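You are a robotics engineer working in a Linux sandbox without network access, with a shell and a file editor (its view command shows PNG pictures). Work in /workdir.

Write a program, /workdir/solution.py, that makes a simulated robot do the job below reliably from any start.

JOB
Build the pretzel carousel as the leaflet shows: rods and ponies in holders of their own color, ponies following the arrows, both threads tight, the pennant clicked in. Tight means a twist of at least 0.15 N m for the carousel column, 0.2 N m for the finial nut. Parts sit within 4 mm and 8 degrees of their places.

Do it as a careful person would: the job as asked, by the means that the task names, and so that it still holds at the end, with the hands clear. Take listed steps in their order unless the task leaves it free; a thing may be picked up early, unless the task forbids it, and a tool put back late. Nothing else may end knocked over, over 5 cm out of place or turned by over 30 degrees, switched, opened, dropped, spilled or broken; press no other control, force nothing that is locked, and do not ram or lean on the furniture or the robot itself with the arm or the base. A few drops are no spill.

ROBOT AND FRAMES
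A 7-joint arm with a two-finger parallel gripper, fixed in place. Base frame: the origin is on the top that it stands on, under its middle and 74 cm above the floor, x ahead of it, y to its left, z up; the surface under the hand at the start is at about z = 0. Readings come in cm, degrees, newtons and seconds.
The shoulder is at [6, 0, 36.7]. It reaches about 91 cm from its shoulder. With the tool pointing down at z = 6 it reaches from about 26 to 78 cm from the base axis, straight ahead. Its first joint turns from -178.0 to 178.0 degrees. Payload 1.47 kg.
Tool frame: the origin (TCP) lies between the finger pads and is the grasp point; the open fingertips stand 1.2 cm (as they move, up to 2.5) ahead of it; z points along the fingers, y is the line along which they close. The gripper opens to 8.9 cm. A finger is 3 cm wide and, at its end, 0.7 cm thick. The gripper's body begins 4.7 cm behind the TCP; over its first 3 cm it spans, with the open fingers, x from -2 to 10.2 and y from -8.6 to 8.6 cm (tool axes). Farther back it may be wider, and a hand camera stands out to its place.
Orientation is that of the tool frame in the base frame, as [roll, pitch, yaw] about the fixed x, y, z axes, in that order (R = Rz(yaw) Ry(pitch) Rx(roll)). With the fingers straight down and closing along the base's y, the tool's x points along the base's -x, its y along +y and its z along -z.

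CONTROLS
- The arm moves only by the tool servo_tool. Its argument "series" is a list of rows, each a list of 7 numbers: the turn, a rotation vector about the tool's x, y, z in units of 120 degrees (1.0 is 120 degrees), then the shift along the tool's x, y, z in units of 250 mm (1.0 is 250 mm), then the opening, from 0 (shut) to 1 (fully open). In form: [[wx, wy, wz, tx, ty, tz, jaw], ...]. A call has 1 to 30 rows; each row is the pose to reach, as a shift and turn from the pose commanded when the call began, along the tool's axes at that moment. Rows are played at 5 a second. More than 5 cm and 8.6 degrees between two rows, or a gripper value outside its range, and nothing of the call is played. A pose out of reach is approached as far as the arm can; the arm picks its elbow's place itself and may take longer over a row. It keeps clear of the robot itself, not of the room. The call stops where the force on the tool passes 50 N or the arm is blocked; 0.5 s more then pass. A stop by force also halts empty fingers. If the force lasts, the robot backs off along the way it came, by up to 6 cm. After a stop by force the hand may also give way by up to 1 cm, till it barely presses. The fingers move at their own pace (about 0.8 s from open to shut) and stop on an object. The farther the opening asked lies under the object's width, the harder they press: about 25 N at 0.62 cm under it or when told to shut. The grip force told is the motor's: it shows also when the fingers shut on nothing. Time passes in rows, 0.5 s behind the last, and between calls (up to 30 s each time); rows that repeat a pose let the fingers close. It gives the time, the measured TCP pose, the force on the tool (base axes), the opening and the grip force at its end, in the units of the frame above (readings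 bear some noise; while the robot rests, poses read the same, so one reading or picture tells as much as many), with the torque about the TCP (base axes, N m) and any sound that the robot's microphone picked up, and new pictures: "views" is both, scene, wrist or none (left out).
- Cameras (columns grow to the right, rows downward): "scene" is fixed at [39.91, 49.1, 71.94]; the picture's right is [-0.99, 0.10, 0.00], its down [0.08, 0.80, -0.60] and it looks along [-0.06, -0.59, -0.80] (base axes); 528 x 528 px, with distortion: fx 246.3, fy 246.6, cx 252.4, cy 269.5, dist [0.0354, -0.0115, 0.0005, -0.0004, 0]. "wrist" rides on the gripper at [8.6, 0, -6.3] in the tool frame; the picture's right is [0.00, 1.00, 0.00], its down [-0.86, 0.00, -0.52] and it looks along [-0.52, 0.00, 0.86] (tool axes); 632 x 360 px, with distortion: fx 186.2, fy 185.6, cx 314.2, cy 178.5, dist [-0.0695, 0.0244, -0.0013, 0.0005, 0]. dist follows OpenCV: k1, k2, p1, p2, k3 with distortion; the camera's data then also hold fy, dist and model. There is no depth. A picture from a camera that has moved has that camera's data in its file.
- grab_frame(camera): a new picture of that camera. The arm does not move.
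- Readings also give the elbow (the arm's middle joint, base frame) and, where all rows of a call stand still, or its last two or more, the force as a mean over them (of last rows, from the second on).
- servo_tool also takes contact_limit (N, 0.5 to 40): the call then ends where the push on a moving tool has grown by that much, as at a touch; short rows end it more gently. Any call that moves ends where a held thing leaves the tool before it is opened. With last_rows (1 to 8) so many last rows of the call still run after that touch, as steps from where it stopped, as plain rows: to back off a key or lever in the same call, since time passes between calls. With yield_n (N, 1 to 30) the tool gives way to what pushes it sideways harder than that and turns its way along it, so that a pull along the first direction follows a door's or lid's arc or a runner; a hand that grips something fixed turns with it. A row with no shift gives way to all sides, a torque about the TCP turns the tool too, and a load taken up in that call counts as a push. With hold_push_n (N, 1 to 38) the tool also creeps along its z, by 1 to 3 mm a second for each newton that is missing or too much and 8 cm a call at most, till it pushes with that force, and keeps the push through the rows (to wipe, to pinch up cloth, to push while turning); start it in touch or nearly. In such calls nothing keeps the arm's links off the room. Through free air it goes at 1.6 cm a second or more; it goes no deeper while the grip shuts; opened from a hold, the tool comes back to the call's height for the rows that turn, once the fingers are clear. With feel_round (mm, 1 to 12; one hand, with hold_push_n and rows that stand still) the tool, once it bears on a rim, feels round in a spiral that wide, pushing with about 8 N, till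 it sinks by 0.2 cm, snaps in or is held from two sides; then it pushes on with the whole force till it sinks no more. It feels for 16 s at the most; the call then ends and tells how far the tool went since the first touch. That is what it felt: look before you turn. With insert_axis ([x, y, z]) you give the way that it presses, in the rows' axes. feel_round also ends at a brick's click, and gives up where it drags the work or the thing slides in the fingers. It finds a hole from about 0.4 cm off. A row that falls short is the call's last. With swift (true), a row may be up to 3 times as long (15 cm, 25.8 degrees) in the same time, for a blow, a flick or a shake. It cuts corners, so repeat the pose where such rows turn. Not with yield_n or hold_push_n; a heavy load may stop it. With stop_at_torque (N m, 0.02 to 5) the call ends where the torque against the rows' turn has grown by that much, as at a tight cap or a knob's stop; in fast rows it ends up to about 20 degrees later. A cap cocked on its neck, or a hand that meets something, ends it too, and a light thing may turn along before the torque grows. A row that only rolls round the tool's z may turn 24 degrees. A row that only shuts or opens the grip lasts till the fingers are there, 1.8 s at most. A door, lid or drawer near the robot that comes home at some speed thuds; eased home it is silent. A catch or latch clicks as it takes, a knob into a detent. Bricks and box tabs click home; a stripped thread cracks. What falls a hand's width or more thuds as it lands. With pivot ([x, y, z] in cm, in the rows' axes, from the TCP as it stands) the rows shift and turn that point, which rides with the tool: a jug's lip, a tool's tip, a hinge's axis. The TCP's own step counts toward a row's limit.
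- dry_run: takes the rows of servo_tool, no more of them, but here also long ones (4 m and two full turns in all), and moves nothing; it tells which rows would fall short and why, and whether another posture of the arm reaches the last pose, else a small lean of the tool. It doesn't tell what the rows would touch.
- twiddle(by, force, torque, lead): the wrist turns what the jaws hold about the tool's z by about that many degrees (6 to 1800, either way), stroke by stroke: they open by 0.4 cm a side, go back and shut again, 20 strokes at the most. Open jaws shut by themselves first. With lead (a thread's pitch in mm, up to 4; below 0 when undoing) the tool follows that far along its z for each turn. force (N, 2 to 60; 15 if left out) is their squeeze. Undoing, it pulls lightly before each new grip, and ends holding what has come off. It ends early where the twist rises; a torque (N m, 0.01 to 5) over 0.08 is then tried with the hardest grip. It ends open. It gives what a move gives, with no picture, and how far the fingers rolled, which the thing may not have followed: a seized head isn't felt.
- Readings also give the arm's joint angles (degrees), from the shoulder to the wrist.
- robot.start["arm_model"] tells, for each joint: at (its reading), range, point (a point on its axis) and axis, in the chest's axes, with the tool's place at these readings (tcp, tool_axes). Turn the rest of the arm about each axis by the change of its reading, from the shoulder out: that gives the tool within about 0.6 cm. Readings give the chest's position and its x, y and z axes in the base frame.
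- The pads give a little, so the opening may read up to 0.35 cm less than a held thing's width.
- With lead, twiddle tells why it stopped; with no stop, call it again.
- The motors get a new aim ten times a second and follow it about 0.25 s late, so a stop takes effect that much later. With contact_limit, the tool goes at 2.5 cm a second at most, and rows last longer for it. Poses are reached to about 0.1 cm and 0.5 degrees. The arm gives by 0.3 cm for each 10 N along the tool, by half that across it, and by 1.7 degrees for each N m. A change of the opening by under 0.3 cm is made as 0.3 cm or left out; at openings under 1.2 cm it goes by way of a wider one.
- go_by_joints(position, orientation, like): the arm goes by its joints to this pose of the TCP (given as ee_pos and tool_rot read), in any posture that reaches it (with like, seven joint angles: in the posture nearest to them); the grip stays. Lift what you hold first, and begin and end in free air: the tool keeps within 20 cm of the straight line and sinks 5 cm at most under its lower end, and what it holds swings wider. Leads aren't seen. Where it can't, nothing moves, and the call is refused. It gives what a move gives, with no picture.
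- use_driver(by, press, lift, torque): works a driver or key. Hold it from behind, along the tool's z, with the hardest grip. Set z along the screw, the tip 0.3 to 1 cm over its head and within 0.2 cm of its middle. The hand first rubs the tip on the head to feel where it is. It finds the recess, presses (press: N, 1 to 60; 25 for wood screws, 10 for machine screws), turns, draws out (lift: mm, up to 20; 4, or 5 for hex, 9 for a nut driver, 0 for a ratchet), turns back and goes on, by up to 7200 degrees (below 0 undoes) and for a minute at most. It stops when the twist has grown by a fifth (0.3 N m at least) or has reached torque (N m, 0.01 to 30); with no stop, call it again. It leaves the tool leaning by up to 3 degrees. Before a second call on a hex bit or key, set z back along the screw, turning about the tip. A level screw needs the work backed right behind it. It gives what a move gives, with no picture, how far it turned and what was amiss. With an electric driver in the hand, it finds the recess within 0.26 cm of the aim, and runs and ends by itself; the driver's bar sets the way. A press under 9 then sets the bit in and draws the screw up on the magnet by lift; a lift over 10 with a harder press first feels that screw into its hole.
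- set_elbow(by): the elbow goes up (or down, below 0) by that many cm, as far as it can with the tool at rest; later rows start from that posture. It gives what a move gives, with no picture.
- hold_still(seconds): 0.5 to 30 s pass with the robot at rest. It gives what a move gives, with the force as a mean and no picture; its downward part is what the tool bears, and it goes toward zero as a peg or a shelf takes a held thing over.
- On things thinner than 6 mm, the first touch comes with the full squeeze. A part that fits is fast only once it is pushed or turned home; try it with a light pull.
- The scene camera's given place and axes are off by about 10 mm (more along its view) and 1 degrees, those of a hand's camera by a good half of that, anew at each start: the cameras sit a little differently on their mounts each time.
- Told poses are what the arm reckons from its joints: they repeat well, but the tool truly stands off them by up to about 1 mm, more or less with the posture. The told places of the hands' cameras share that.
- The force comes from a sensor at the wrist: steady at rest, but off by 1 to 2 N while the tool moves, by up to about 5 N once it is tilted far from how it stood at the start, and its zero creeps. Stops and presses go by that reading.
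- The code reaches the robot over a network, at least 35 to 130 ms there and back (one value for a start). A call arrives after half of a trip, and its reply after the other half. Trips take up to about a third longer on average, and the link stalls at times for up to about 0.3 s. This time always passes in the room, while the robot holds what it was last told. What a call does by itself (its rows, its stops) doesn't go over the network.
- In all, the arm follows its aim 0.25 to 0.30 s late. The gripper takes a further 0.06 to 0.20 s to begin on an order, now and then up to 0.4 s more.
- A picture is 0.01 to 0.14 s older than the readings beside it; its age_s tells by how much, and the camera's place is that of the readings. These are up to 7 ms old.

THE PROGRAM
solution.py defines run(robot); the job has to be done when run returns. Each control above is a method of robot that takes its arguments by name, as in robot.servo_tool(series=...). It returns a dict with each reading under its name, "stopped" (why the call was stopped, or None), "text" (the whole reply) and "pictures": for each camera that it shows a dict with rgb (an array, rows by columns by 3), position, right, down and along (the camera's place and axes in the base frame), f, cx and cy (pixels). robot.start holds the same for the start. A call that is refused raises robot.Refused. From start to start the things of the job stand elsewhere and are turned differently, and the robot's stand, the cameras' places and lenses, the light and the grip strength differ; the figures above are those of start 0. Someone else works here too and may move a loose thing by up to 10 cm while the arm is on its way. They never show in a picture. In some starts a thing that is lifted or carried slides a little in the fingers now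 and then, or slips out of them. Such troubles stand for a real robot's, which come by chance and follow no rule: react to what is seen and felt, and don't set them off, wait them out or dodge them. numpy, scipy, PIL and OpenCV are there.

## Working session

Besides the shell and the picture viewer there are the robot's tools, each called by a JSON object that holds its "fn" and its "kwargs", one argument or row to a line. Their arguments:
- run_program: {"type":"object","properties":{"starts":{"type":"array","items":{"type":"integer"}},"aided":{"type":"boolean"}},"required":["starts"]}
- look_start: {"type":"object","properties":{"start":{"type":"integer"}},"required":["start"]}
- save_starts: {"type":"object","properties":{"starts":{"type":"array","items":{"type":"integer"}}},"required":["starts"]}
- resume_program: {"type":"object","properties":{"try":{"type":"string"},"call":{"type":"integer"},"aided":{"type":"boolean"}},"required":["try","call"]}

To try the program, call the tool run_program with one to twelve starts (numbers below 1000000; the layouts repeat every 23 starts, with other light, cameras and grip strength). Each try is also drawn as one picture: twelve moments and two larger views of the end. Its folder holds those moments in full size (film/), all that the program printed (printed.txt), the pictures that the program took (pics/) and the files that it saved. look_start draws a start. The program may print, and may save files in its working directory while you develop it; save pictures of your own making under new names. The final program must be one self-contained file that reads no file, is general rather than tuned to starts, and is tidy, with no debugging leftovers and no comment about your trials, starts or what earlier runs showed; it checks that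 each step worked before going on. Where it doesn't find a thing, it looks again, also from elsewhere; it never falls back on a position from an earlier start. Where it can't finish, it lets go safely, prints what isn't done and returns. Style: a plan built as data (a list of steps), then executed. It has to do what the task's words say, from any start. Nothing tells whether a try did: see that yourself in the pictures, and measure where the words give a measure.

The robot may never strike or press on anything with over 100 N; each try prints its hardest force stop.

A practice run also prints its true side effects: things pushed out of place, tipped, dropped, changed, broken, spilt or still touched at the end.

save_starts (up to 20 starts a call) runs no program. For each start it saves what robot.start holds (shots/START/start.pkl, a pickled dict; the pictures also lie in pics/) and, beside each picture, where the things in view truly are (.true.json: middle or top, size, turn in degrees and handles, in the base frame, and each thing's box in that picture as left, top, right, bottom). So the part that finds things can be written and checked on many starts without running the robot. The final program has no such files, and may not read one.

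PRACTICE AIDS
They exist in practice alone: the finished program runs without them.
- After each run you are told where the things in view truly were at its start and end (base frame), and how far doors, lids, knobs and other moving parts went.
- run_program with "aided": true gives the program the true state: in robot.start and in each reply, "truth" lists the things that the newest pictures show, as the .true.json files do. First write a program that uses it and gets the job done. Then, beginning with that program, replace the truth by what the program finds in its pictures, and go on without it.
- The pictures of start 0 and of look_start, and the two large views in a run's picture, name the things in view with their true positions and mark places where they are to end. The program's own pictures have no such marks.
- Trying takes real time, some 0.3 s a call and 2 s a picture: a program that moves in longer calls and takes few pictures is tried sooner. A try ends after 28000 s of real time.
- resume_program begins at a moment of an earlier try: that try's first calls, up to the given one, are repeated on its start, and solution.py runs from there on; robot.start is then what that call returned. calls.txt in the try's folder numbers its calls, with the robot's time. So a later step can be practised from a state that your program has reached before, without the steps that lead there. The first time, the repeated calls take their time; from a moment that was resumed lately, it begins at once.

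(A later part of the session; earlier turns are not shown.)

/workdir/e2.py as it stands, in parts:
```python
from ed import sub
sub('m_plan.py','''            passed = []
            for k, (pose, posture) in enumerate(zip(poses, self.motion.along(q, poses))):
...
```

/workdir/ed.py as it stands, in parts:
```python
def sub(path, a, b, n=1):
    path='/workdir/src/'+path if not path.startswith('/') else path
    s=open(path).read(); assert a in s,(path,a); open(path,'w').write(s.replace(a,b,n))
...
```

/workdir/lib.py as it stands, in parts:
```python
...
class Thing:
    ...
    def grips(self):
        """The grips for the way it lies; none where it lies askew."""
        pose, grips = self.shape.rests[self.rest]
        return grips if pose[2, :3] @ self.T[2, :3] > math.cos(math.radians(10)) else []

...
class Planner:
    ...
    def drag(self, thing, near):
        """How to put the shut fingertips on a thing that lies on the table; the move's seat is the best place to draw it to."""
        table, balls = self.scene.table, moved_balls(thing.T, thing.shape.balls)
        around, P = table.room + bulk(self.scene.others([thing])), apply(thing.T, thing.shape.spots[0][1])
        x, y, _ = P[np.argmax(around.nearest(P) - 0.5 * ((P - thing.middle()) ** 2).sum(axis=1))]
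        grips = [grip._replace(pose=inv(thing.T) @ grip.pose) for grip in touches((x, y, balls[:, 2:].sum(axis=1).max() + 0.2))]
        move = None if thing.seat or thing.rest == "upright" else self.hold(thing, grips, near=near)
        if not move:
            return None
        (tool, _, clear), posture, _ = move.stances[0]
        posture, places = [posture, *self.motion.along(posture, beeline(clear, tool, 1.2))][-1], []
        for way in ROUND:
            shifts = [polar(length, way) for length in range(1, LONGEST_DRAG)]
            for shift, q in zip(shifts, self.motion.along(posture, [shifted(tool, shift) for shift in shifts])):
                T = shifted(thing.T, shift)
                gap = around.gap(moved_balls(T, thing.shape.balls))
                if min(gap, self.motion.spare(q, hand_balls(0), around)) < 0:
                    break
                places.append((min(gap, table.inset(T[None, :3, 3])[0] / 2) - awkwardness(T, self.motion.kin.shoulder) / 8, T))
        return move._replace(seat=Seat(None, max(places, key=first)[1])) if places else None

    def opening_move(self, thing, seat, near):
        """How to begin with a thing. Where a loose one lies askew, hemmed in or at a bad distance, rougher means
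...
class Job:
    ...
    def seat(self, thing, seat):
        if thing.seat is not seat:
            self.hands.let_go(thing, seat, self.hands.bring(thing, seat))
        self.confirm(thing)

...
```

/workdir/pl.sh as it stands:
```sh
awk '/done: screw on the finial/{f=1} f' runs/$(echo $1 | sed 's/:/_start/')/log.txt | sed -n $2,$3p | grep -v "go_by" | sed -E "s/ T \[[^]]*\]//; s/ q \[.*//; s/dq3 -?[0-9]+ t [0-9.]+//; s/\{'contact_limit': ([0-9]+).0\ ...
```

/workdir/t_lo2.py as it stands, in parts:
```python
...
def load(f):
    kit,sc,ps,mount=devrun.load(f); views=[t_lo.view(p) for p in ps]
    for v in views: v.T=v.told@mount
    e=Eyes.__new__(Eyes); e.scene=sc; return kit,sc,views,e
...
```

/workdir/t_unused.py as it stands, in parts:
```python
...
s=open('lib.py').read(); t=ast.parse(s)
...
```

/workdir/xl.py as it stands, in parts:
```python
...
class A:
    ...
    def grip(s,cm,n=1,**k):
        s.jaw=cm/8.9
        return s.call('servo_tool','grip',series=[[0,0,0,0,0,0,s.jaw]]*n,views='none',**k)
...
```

```bash
cd /workdir; cp lib.py solution.py; for s in 1079 1071 1066 1057 1056 1048; do echo $s; grep -h '##\|locate' runs/070_start$s/log.txt | sed -n '/finial nut \[/,$p' | uniq -w 40 | head -24 | cut -c1-150; done
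```

```text
1079
## done: screw on the finial nut [596s]
   locate pennant 3 conv 0.92 tilt 90 
## DRAG IN 0 [39.1  9.3  0.3] [39.1  9.3  0.3]
   locate pennant 3 conv 0.97 tilt 90 
## DRAG OUT [39.1  9.2  0.3] gap 0.1 [39.1 17.2  0.3]
   locate pennant 3 conv 0.82 tilt 90 
## NOW [38.6  9.4  0.3]
   locate pennant 3 conv 0.80 tilt 90 
   locate pennant 3 conv 0.90 tilt 90 
   locate pennant 3 conv 0.88 tilt 90 
   locate pennant 3 conv 0.87 tilt 90 
## click in the pennant: the pennant is not where it was [936s]
   locate pennant 3 conv 0.85 tilt 90 
   locate pennant 3 conv 0.84 tilt 90 
   locate pennant 3 conv 0.79 tilt 92 
## click in the pennant: no grip serves for the pennant [1049s]
   locate pennant 3 conv 0.83 tilt 90 
## done: click in the pennant [1144s]
## end real 1145s cpu 152s mem 340
1071
## done: screw on the finial nut [621s]
   locate pennant 3 conv 0.86 tilt 91 
## DRAG IN 1.6 [35.8 16.3  0.1] [36.4 17.8  0.1]
## click in the pennant: the pennant is not where it was [689s]
   locate pennant 3 conv 0.83 tilt 88 
   locate pennant 3 conv 0.78 tilt 92 
   locate pennant 3 conv 0.75 tilt 89 
   locate pennant 3 conv 0.77 tilt 90 
   locate pennant 3 conv 0.74 tilt 89 
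   locate pennant 3 conv 0.78 tilt 90 
## click in the pennant: no grip serves for the pennant [953s]
   locate pennant 3 conv 0.78 tilt 88 
## click in the pennant: the pennant is not where it was [994s]
   locate pennant 3 conv 0.80 tilt 90 
## done: click in the pennant [1080s]
## end real 1081s cpu 132s mem 341
1066
## done: screw on the finial nut [571s]
   locate pennant 3 conv 0.74 tilt 41 
## STANDS
## click in the pennant: no grip serves for the pennant [630s]
   locate pennant 3 conv 0.83 tilt 42 
## click in the pennant: no grip serves for the pennant [653s]
   locate pennant 3 conv 0.83 tilt 42 
## click in the pennant: no grip serves for the pennant [674s]
   locate pennant 3 conv 0.76 tilt 42 
## click in the pennant: no grip serves for the pennant [695s]
   locate pennant 3 conv 0.77 tilt 42 
## click in the pennant: no grip serves for the pennant [717s]
   locate pennant 3 conv 0.79 tilt 42 
## click in the pennant: no grip serves for the pennant [738s]
   locate pennant 3 conv 0.85 tilt 42 
## click in the pennant: no grip serves for the pennant [765s]
   locate pennant 3 conv 0.85 tilt 43 
## click in the pennant: no grip serves for the pennant [784s]
   locate pennant 3 conv 0.82 tilt 41 
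## click in the pennant: no grip serves for the pennant [811s]
   locate pennant 3 conv 0.79 tilt 40 
## click in the pennant: no grip serves for the pennant [832s]
   locate pennant 3 conv 0.74 tilt 41 
## click in the pennant: no grip serves for the pennant [862s]
1057
## done: screw on the finial nut [609s]
## click in the pennant: things don't stand as planned [623s]
## OFFSET 0.9 [-0.07 -0.9   0.  ]
## click in the pennant: the pennant is not where it was [679s]
   locate pennant 3 conv 0.75 tilt 90 
   locate pennant 3 conv 0.80 tilt 90 
   locate pennant 3 conv 0.85 tilt 90 
   locate pennant 3 conv 0.84 tilt 90 
## done: click in the pennant [904s]
## end real 905s cpu 81s mem 339
1056
## done: screw on the finial nut [583s]
## OFFSET -0.9 [-0.68  0.59  0.  ]
## click in the pennant: the pennant is not where it was [646s]
   locate pennant 3 conv 0.45 tilt 46 
   locate pennant 8 conv 0.41 tilt 25 
   locate pennant 4 conv 0.55 tilt 90 
   locate pennant 3 conv 0.88 tilt 90 
   locate pennant 3 conv 0.81 tilt 90 
   locate pennant 3 conv 0.83 tilt 90 
## done: click in the pennant [1020s]
## end real 1021s cpu 126s mem 385
1048
## done: screw on the finial nut [647s]
## OFFSET -0.9 [-0.69 -0.57  0.  ]
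## click in the pennant: the pennant is not where it was [709s]
   locate pennant 3 conv 0.43 tilt 143 
   locate pennant 6 conv 0.80 tilt 90 
   locate pennant 3 conv 0.78 tilt 90 
   locate pennant 3 conv 0.75 tilt 90 
   locate pennant 3 conv 0.71 tilt 90 
   locate pennant 3 conv 0.79 tilt 85 
   locate pennant 3 conv 0.73 tilt 90 
## click in the pennant: the pennant is not where it was [1079s]
   locate pennant 3 conv 0.70 tilt 90 
## done: click in the pennant [1155s]
## end real 1156s cpu 141s mem 357
```

```bash
cd /workdir && for s in 1057 1056 1048; do echo == $s; awk '/## OFFSET/{f=1} f{print} /not where it was/{if(f) exit}' runs/070_start$s/log.txt | grep -v go_by | sed -E "s/ q \[.*//; s/dq3 -?[0-9]+ t [0-9.]+//; s/\{'contact_limit': ([0-9]+).0\}/L\1/; s/servo //" | cut -c1-190 | tail -22; done
```

```text
== 1057
201 L7 n2 d1.70  [39.41, 8.28, 27.21] [179.8, 45.0, -99.3] F [-0.6, -0.9, 0.6] T [0.06, -0.03, -0.04] w 0.59
202 L3 n13 d2.80  [39.47, 8.32, 26.32] [-180.0, 45.1, -99.1] F [0.2, 0.4, 1.8] T [0.12, -0.03, -0.03] w 0.59
    ['stopped in row 6: TOUCH']
203 L4 n20 d1.90  [39.34, 8.4, 25.23] [179.8, 45.3, -99.7] F [0.2, 0.4, 1.9] T [0.1, -0.04, -0.03] w 0.59
    ['stopped in row 12: TOUCH']
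204  n2 d0.10  [39.38, 8.38, 25.23] [179.5, 45.5, -99.8] F [-1.8, 1.8, 4.9] T [0.16, 0.08, -0.01] w 0.59
205  n2 d0.10  [39.38, 8.38, 25.23] [179.6, 45.5, -99.7] F [-1.5, 2.3, 6.8] T [0.2, 0.06, 0.0] w 0.59
206  n2 d0.10  [39.38, 8.37, 25.22] [179.6, 45.6, -99.7] F [-2.2, 2.4, 9.4] T [0.23, 0.1, 0.0] w 0.59
207  n2 d0.10  [39.42, 8.37, 25.24] [179.6, 45.7, -99.7] F [-3.0, 2.5, 11.6] T [0.29, 0.13, 0.0] w 0.59
208  n2 d0.10  [39.45, 8.36, 25.24] [179.5, 45.8, -99.7] F [-4.0, 2.6, 14.2] T [0.31, 0.18, 0.01] w 0.59
209  n1 d0.00  [39.42, 8.36, 25.23] [179.4, 45.8, -99.8] F [-0.2, -1.0, 0.7] T [0.06, 0.02, -0.01] w 2.42
    ['heard: thud, thud']
210  n3 d2.09  [39.43, 8.18, 26.81] [-179.7, 45.2, -99.1] F [-0.6, -0.9, 0.6] T [0.05, -0.02, -0.05] w 2.42
211  n2 d0.43  [39.4, 8.34, 27.27] [179.5, 45.6, -100.2] F [-0.3, -1.1, 0.7] T [0.06, 0.0, -0.02] w 2.42
212  n4 d2.59  [39.37, 7.3, 29.67] [179.5, 45.6, -100.3] F [-0.6, -1.1, 0.5] T [0.08, -0.02, -0.04] w 2.42
213  n1 d0.00  [39.36, 7.33, 29.65] [179.5, 45.6, -100.2] F [-0.5, -1.2, 0.3] T [0.11, -0.02, -0.04] w 0.0
216 pic p041
   fit pennant  n71 m0.23 [0.   0.03 0.  ] [-0.   0.   0.7] 
   fit pennant  n70 m0.24 [ 0.03 -0.11 -0.  ] [ 0. -0. -4.] 
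   fit pennant  n70 m0.23 [ 0.11  0.09 -0.  ] [-0.   0.  -1.2] 
   fit pennant  n70 m0.19 [ 0.04  0.01 -0.  ] [-0.   0.   1.9] 
## click in the pennant: the pennant is not where it was [679s]
== 1056
   fit base  n127 m0.79 [ 0.02  0.   -0.03] [-0.  0. -0.] | err [-0.11  0.11] z0 -0.0/0.0 tilt 0 dyaw 0.4
189 {'hold_push_n': 5, 'feel_round': 4, 'insert_axis': [0.61, -0.0, 0.79]} n3 d0.00  [48.22, 0.2, 25.33] [179.9, 37.9, -45.6] F [-0.2, -0.7, 0.4] T [0.06, -0.06, -0.05] w 0.59
    ['the tool went since the first touch: [0.11, -0.07, -1.14]', 'stopped in row 3: it sank and bears again, or is held from two sides']
190  n2 d0.10  [48.25, 0.19, 25.31] [-180.0, 37.9, -45.6] F [-0.4, -0.7, 2.7] T [0.1, 0.0, -0.04] w 0.59
191  n2 d0.10  [48.3, 0.17, 25.29] [-180.0, 37.9, -45.5] F [-0.8, -0.7, 4.8] T [0.09, -0.02, -0.05] w 0.59
192  n2 d0.10  [48.3, 0.16, 25.29] [-179.9, 37.9, -45.5] F [-0.6, -0.7, 7.3] T [0.13, 0.02, -0.04] w 0.59
193  n2 d0.10  [48.3, 0.16, 25.29] [-179.9, 37.9, -45.5] F [-0.7, -0.5, 7.3] T [0.1, 0.0, -0.04] w 0.59
194  n2 d0.10  [48.31, 0.15, 25.29] [-179.9, 38.0, -45.4] F [-1.2, -0.7, 9.3] T [0.17, 0.07, -0.05] w 0.59
195  n2 d0.10  [48.36, 0.16, 25.23] [-179.8, 37.8, -45.5] F [-0.6, -1.6, 11.1] T [0.11, -0.02, -0.07] w 0.59
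196  n2 d0.10  [48.37, 0.16, 25.23] [-179.8, 37.8, -45.5] F [-1.2, -1.7, 13.1] T [0.11, 0.01, -0.07] w 0.59
197  n1 d0.00  [48.38, 0.15, 25.21] [-179.9, 37.8, -45.5] F [-0.4, -0.8, 0.2] T [0.09, -0.06, -0.06] w 2.4
    ['heard: thud']
198  n3 d2.24  [47.95, 0.37, 26.85] [-179.8, 37.8, -45.5] F [-0.2, -0.4, 0.1] T [0.05, -0.04, -0.03] w 2.4
199  n2 d0.49  [48.11, 0.29, 27.3] [179.7, 38.2, -45.7] F [-0.1, -0.5, 0.2] T [0.06, -0.03, -0.04] w 2.4
200  n4 d2.50  [47.46, 0.84, 29.7] [179.7, 38.1, -45.7] F [-0.2, -0.8, 0.2] T [0.09, -0.04, -0.06] w 2.4
201  n1 d0.00  [47.46, 0.83, 29.69] [179.7, 38.1, -45.7] F [-0.2, -0.8, 0.1] T [0.1, -0.04, -0.06] w 0.0
204 pic p042
   fit pennant  n66 m0.21 [-0.03 -0.02  0.  ] [ 0.  -0.  -2.9] 
   fit pennant  n66 m0.33 [-0.14 -0.07  0.  ] [ 0.  -0.   0.8] 
   fit pennant  n67 m0.36 [ 0.01 -0.06 -0.  ] [-0.  0. -6.] 
   fit pennant  n67 m0.21 [-0.02 -0.02 -0.  ] [ 0.  -0.  -2.4] 
## click in the pennant: the pennant is not where it was [646s]
== 1048
229  n2 d0.10  [41.81, 28.92, 25.27] [-179.9, 29.7, 39.5] F [-0.9, 0.2, 8.5] T [-0.1, 0.06, 0.02] w 0.59
230  n2 d0.10  [41.8, 28.94, 25.27] [-180.0, 29.8, 39.4] F [-0.8, -0.7, 9.3] T [-0.14, 0.07, 0.02] w 0.59
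231  n2 d0.10  [41.81, 28.95, 25.27] [179.9, 29.8, 39.4] F [-1.4, -1.3, 11.5] T [-0.18, 0.1, 0.03] w 0.59
232  n2 d0.10  [41.86, 29.02, 25.23] [180.0, 29.7, 39.5] F [-1.1, -0.2, 13.0] T [-0.13, 0.07, 0.03] w 0.59
233  n1 d0.00  [41.86, 29.02, 25.22] [180.0, 29.9, 39.5] F [-0.6, 0.0, -0.9] T [-0.05, -0.04, 0.02] w 2.21
    ['heard: thud']
234  n3 d2.38  [41.28, 28.68, 26.92] [180.0, 29.9, 39.5] F [-0.4, 0.4, -1.0] T [-0.09, -0.01, 0.03] w 2.21
235  n2 d0.42  [41.43, 28.74, 27.27] [-179.7, 29.5, 39.6] F [-0.3, 0.4, -1.1] T [-0.1, 0.02, 0.03] w 2.21
236  n5 d3.70  [40.72, 28.21, 30.86] [-179.7, 29.5, 39.6] F [-0.2, 0.1, -1.0] T [-0.05, 0.01, 0.01] w 2.21
237  n1 d0.00  [40.71, 28.21, 30.85] [-179.7, 29.5, 39.6] F [-0.3, 0.1, -0.9] T [-0.05, 0.01, 0.01] w 0.0
239 pic p049
   fit pennant  n73 m0.44 [-0.02 -0.32  0.  ] [-0. -0.  3.] 
   fit pennant  n72 m0.33 [-0.28  0.04  0.  ] [-0.  -0.  -9.2] 
   fit pennant  n81 m0.31 [ 0.03 -0.16  0.  ] [ 0.  -0.   4.5] 
   fit pennant  n73 m0.44 [-0.06 -0.35  0.01] [ 0.  -0.   2.5] 
240 L7 n2 d0.74  [40.58, 27.73, 31.44] [-179.9, 0.0, 41.7] F [-0.1, 0.1, -0.7] T [-0.01, -0.02, 0.0] w 0.0
241 pic p050
   fit pennant  n73 m0.38 [-0.16 -0.07  0.  ] [-0.  -0.   1.7] 
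   fit pennant  n84 m0.23 [0.01 0.01 0.  ] [0.  0.  0.7] 
   fit pennant  n81 m0.38 [-0.23 -0.02  0.  ] [-0.  -0.  -5.8] 
   fit pennant  n73 m0.41 [-0.19 -0.08  0.  ] [ 0.  -0.   1.5] 
## click in the pennant: the pennant is not where it was [709s]
```

```bash
cd /workdir && cat > t_foot.py <<'E'
import re,glob,sys,devrun,numpy as np
from lib import *
pat=re.compile(r'^(\d+) servo (.*?) n(\d+) d([\d.]+)\s+(\[.*?\]) (\[.*?\]) F (\[.*?\]) T (\[.*?\]) w ([\d.]+)')
for d in sorted(glob.glob('runs/0[4-7]*')):
    try: L=open(d+'/log.txt').read().split('\n')
    except: continue
    k=[i for i,l in enumerate(L) if 'done: screw on the finial' in l]
    if not k: continue
    try: j=devrun.load(sorted(glob.glob(d+'/job*.pkl'))[-1]); b=j.kit.base.T[:3,3]
    except Exception as e: continue
    seq=[];prev=None;note=''
    for l in L[k[0]:]:
        m=pat.match(l)
        if not m:
            if 'heard' in l and seq: note+=l.strip()[:30]
            continue
        r=[np.array(eval(m.group(i))) for i in (5,7,8)]
        if m.group(3)=='2' and m.group(4)=='0.10' and .4<float(m.group(9))<.8 and 'contact' not in m.group(2):
            if not seq: seq=[prev]
            seq.append(r)
        else:
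            if len(seq)>1 and seq[-1][0][2]>22:
                P,F,T=[np.array(x) for x in zip(*seq)]
                foot=b+np.array([0,0,20.6])
                M=T*100+np.cross(P-foot,F)
                w=F[:,2]-F[:,2].mean(); s=w@M/(w@w)
                print(d[5:],len(seq),'F %.1f'%(F[:,2].max()-F[0,2]),'off',np.round([-s[1],s[0]],2),'%.2f'%np.hypot(s[0],s[1]),note)
            seq=[];note=''
        prev=r
E
python3 t_foot.py
```

```text
(no output)
```

```bash
cd /workdir && cat src/j_arm.py; sed -n 115,165p src/l_eyes.py
```

```text
# ---------------------------------------------------------------- the arm

class Arm:
    """The robot's controls in terms of frames, with the latest readings. It is the host of what it holds."""

    def __init__(self, robot):
        self.robot, self.reading, self.guests, self.clicks, self.arrived = robot, robot.start, [], 0, True
        self.asked, self.asked_width = self.T, min(robot.start["gripper_width"], FULL_OPENING)

    @property
    def T(self):
        return frame(self.reading["ee_pos"], Rotation.from_euler("xyz", self.reading["tool_rot"], degrees=True).as_matrix())

    @property
    def joints(self):
        return np.array(self.reading["joint angles"], float)

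    @property
    def width(self):
        return self.reading["gripper_width"]

    @property
    def force(self):
        return np.array(self.reading["contact_force"], float)

    def call(self, control, asked=None, **arguments):
        """Uses a control; 'asked' is the pose that it leaves commanded, where that is known."""
        try:
            self.reading = getattr(self.robot, control)(**arguments)
        except self.robot.Refused as refusal:
            raise Trouble(f"{control} was refused: {refusal}") from refusal
        there = asked is not None and norm((asked - self.T)[:3, 3]) < 0.4 and turn_between(asked, self.T) < 2
        self.arrived = there and not self.reading["stopped"]
        self.asked = asked if self.arrived else self.T
        for report in self.reading["text"].splitlines():
            self.clicks += report.startswith("heard") and ("snap" in report or "click" in report)
            if "leant on" in report or "passed its limit" in report:
                print("warning:", report)
        return self.reading

    def play(self, rows, **options):
        """Plays rows of a shift (cm) and a turn (degrees) in the tool's frame; tells whether it got to their end."""
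        series = [[*map(float, np.r_[row[3:] / 120, row[:3] / 25]), self.asked_width / FULL_OPENING] for row in rows]
        self.call("servo_tool", self.asked @ twist(rows[-1]), series=series, views="none", **options)
        return self.arrived

    def slide(self, goal, step=3.0, turn=6.0, **options):
        """Moves the tool straight to the goal; tells whether it got there without a stop."""
        for _ in range(6):
            way = untwist(inv(self.asked) @ goal)
            n = max(1, math.ceil(norm(way[:3]) / step), math.ceil(norm(way[3:]) / turn))
            rows = [way * k / n for k in range(1, min(n, 29) + 1)]
            if not self.play(rows + rows[-1:], **options):
                break
            if n <= 29:
                return True
        return False

    def roll(self, angle):
        """Turns the last joint by an angle, the long way round if need be."""
        self.play(np.linspace(np.zeros(6), (0, 0, 0, 0, 0, angle), 2 + int(abs(angle) / 13)))

    def set_jaws(self, width):
        self.asked_width = min(max(width, 0.0), FULL_OPENING)
        self.play([np.zeros(6)])

    def swing(self, goal, posture):
        yaw = yaw_of(goal)
        R = rot("z", -yaw) @ goal[:3, :3]
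        orientation = [heading((R[1, 1], -R[1, 2])), heading((R[0, 0], -R[2, 0])), yaw]
        self.call("go_by_joints", goal, position=goal[:3, 3].tolist(), orientation=orientation, like=posture.tolist())

    def picture(self, camera="wrist"):
        return self.robot.grab_frame(camera=camera)["pictures"][camera]



        before, across = thing.local, views[0].T[:3, 0] @ thing.host.T[:3, :3]
        thing.local = shifted(before, max((0, 0.45, -0.45), key=outcome) * across)

    def track(self, thing, views, focus=None):
        """Keeps a thing's pose in step with the views. How far away the pennant stands, its socket tells better."""
        thing = thing.root() if thing.fast else thing
        stands, before = thing.host and thing.rest == "upright", thing.local
        spread = (IN_A_ROUND_HOLDER if thing.seat.turns is ROUND else IN_A_HOLDER) if stands else NEARLY_KNOWN
        if stands and thing.shape in SLIM:
            self.pick_out(thing, views, spread)
        if self.sees(thing, views, spread, least_match(thing), focus) is False:
            raise Missing(thing)
        if stands and thing.shape is PENNANT:
            sight = np.cross(UP, views[0].T[:3, 0]) @ thing.host.T[:3, :3]
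            thing.local = shifted(thing.local, ((before - thing.local)[:3, 3] @ sight) * sight)

    def track_in_hand(self, thing, views):
        """Notes how the held thing has slid in the fingers, and how a pony has turned. Slim things show too little
        of that, and so does a thing that is seen end on, or a pony that is seen edge on."""
        start, waist = thing.T, frame((0, 0, 3.3))
        about = frame((start @ waist)[:3, 3], rot("z", heading(self.arm.T[:3, 1]) - 90))
        results, sight = [(0.35, start)], apply(inv(start @ waist), views[0].eye) * (thing.shape is not PONY, 1, 0)
        for drop, pitch, roll, spread, handicap in SLIPS.get(thing.shape, ())[:None if norm(sight) > 1.5 else 1]:
            turned = start @ waist @ frame(R=rot("y", -pitch) @ rot("x", roll)) @ inv(waist)
            thing.local = inv(self.arm.T) @ shifted(turned, -drop * UP)
            fit = Fit(thing, self.scene, spread, about)
            adjust([fit], views, (4, 2.5, 1.5))
            results.append((fit.match - handicap - (fit.count < 12), thing.T))
            if max(results, key=first)[0] > 0.85 - handicap:
                break
        T = max(results, key=first)[1]
        slid = ((start - T) @ waist)[2, 3]
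        thing.local = inv(self.arm.T) @ shifted(T, slid * (abs(slid) < 0.35) * UP)

    def hole_offset(self, seat, views):
        """How far the hole in a seat's guide stands to the side of the seat."""
        if not seat.guide:
            return np.zeros(3)
        self.sees(seat.guide, views, SPINNING)
        return min(apply(seat.guide.T, GUIDE_HOLES) - seat_pose(seat)[:3, 3], key=norm) * (1, 1, 0)

    def conviction(self, thing, views, spread):
        """Fits a thing to the views; tells how well its outline and its colours then agree with them, from 0 to 1."""
        fit = Fit(thing, self.scene, spread)
        adjust([fit], views, (6, 4, 3, 2, 1.5))
        colours = [agreement(colour, P, views, fit.hiders) for colour, P in thing.painted(thing.shape.body + thing.marks)]
        return fit.match * fit.count / (fit.count + 15) * min(1, 0.3 + np.mean(colours))

    def guesses(self, thing, views, seats, spot, reach):
        """Poses that a thing may have within reach of a spot, each with the spread of its fit and a weight."""
```

```bash
cd /workdir && grep 'n2 d0.10' runs/070_start1057/log.txt | tail -2; ls runs/*/log.txt | wc -l;  grep -l 'done: screw on the finial' runs/*/log.txt | wc -l
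```

```text
345 servo  n2 d0.10 dq3 0 t 873.1 [39.6, 8.1, 27.4] [-179.8, 0.2, -112.9] F [-3.8, 0.2, 16.1] T [0.08, -0.05, 0.0] w 0.0 q [12, -21, 2, 147, 1, 54, 126]
346 servo  n2 d0.10 dq3 0 t 874.1 [39.65, 8.11, 27.33] [-179.8, 0.3, -112.9] F [-3.9, 0.2, 17.1] T [0.07, -0.04, 0.0] w 0.0 q [12, -20, 2, 147, 1, 53, 126]
169
85
```

```bash
cd /workdir && sed -i 's/ d(\[\\d.\]+)\\s+(/ d([\\d.]+) [^[]*(/' t_foot.py && grep pat= t_foot.py && python3 t_foot.py
```

```text
pat=re.compile(r'^(\d+) servo (.*?) n(\d+) d([\d.]+) [^[]*(\[.*?\]) (\[.*?\]) F (\[.*?\]) T (\[.*?\]) w ([\d.]+)')
041_start230 7 F 13.1 off [-0.78 -0.71] 1.05 
041_start231 9 F 13.6 off [0.94 1.1 ] 1.45 
041_start232 12 F 13.1 off [ 0.88 -0.27] 0.92 
041_start233 7 F 10.7 off [0.13 0.28] 0.31 ['heard: snap']
041_start234 8 F 12.4 off [ 0.3 -0.6] 0.67 
041_start235 8 F 13.3 off [-0.5  -0.15] 0.53 
041_start236 10 F 13.3 off [ 0.21 -0.72] 0.75 
041_start237 7 F 13.7 off [ 0.54 -0.95] 1.10 
041_start238 8 F 13.6 off [0.71 0.56] 0.91 
041_start239 7 F 12.5 off [ 0.09 -0.91] 0.91 
041_start241 6 F 12.8 off [ 0.56 -0.88] 1.04 
042_start240 9 F 12.3 off [0.49 0.72] 0.87 
042_start242 8 F 14.0 off [ 0.27 -0.99] 1.02 
042_start243 9 F 12.7 off [1.28 1.15] 1.72 
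042_start244 7 F 10.0 off [0.17 0.07] 0.19 ['heard: snap']
042_start245 8 F 12.2 off [ 0.62 -0.19] 0.65 
042_start246 7 F 12.9 off [0.9  1.22] 1.52 
042_start247 8 F 12.5 off [0.85 0.43] 0.95 ['heard: snap']
042_start248 6 F 13.3 off [ 0.49 -1.13] 1.23 
042_start249 8 F 12.4 off [0.03 0.35] 0.35 
042_start250 8 F 13.2 off [ 0.46 -0.57] 0.74 
042_start251 8 F 12.0 off [ 0.26 -0.27] 0.37 ['heard: snap']
042_start252 8 F 15.0 off [ 1.11 -0.1 ] 1.11 
043_start243 8 F 12.5 off [0.24 0.91] 0.94 
043_start245 7 F 12.5 off [0.94 0.43] 1.03 
043_start249 8 F 13.1 off [1.11 0.52] 1.23 
043_start251 7 F 12.2 off [ 0.54 -0.36] 0.65 
047_start1025 12 F 13.3 off [-0.24 -0.6 ] 0.65 
047_start1026 7 F 14.0 off [ 0.9 -0.1] 0.90 
047_start1029 8 F 13.1 off [-0.99 -0.15] 1.00 
047_start1031 10 F 14.8 off [ 0.39 -0.89] 0.97 
051_start2300 9 F 13.4 off [ 0.44 -1.78] 1.84 
051_start2302 8 F 12.9 off [0.36 0.97] 1.03 
051_start2306 8 F 13.4 off [-0.26 -0.63] 0.68 
051_start2312 8 F 13.1 off [ 0.61 -0.96] 1.14 
051_start2313 8 F 10.3 off [0.24 0.32] 0.40 ['heard: snap']
051_start2314 10 F 12.7 off [-0.58 -1.14] 1.28 
051_start2317 8 F 13.2 off [1.22 0.35] 1.27 
051_start2319 8 F 13.7 off [0.89 0.75] 1.17 
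051_start2322 7 F 12.5 off [ 0.82 -0.18] 0.83 
058_start1036 12 F 13.3 off [-0.23 -0.44] 0.49 
059_start1036 7 F 12.4 off [1.18 0.09] 1.18 
059_start1039 7 F 9.7 off [ 0.22 -0.51] 0.56 ['heard: snap']
059_start1040 7 F 8.3 off [0.29 0.72] 0.78 ['heard: snap']
059_start1042 7 F 10.5 off [0.03 0.09] 0.10 ['heard: snap']
059_start2312 8 F 13.7 off [ 0.68 -0.23] 0.72 
059_start2317 7 F 12.4 off [ 0.88 -0.12] 0.89 
059_start2318 7 F 14.2 off [ 1.04 -1.01] 1.45 
059_start2322 8 F 13.3 off [ 0.44 -0.19] 0.48 
064_start1053 10 F 14.1 off [0.36 0.03] 0.37 
064_start1059 7 F 12.7 off [0.67 0.42] 0.79 
064_start1066 12 F 12.1 off [-1.28  0.26] 1.31 ['heard: snap']
064_start1067 5 F 5.8 off [0.37 0.74] 0.83 ['heard: snap']
065_start1029 7 F 13.2 off [ 1.29 -0.55] 1.40 
065_start1031 8 F 13.6 off [0.18 0.13] 0.22 
065_start1034 12 F 13.1 off [0.43 0.06] 0.43 
065_start1066 9 F 13.1 off [ 1.55 -0.23] 1.56 ['heard: snap']
065_start1067 6 F 9.1 off [-0.34 -1.  ] 1.06 ['heard: snap']
065_start2318 7 F 14.2 off [ 0.76 -0.53] 0.92 
070_start1048 9 F 12.9 off [0.77 0.74] 1.07 
070_start1056 8 F 12.7 off [ 1.15 -0.39] 1.22 
070_start1057 6 F 12.3 off [-0.03  1.25] 1.25 
```

```bash
cd /workdir && python3 - <<'E'
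from ed import sub
sub('m_plan.py','''move = None if thing.seat or thing.rest == "upright" else''','''move = None if thing.seat or thing.T[2, 2] > 0.9 else''')
E
sh mk.sh; awk 'length>130' lib.py; python3 t_unused.py; python3 -m pyflakes lib.py 2>/dev/null | head
cat > t_open.py <<'E'
import devrun,sys,glob
from lib import *
j=devrun.load(sorted(glob.glob(sys.argv[1]+'/job*.pkl'))[-1]); t=j.kit.pennant; step=[s for s in j.plan if s.thing is t][0]
print(t.rest,t.T.round(2),t.host,len(t.grips()))
m=j.planner.opening_move(t,step.seat,j.arm.joints)
print(m and (m.grip.width,m.stances[0].path[0].round(2),m.seat and m.seat.pose[:3,3]))
E
python3 t_open.py runs/070_start1066
```

```text
['__add__']
upright [[ 4.000e-02  1.000e+00 -3.000e-02  3.476e+01]
 [-7.600e-01  1.000e-02 -6.500e-01  1.436e+01]
 [-6.500e-01  5.000e-02  7.600e-01 -0.000e+00]
 [ 0.000e+00  0.000e+00  0.000e+00  1.000e+00]] None 0
(0, array([[ 0.97,  0.22, -0.13, 34.91],
       [ 0.26, -0.84,  0.48, 10.45],
       [ 0.  , -0.5 , -0.87,  6.07],
       [ 0.  ,  0.  ,  0.  ,  1.  ]]), array([ 4.04156029e+01,  8.69886699e+00, -3.10859641e-03]))
```

```bash
cd /workdir && cp lib.py solution.py && rm -rf src_071 && cp -r src src_071 && python3 -c "import solution" && grep -n "open(\|pickle\|truth\|import " solution.py
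```

```text
8:import collections
9:import contextlib
10:import dataclasses
11:import functools
12:import itertools
13:import math
14:import operator
16:import cv2
17:import numpy as np
18:from scipy.sparse.csgraph import dijkstra
19:from scipy.spatial.transform import Rotation
```

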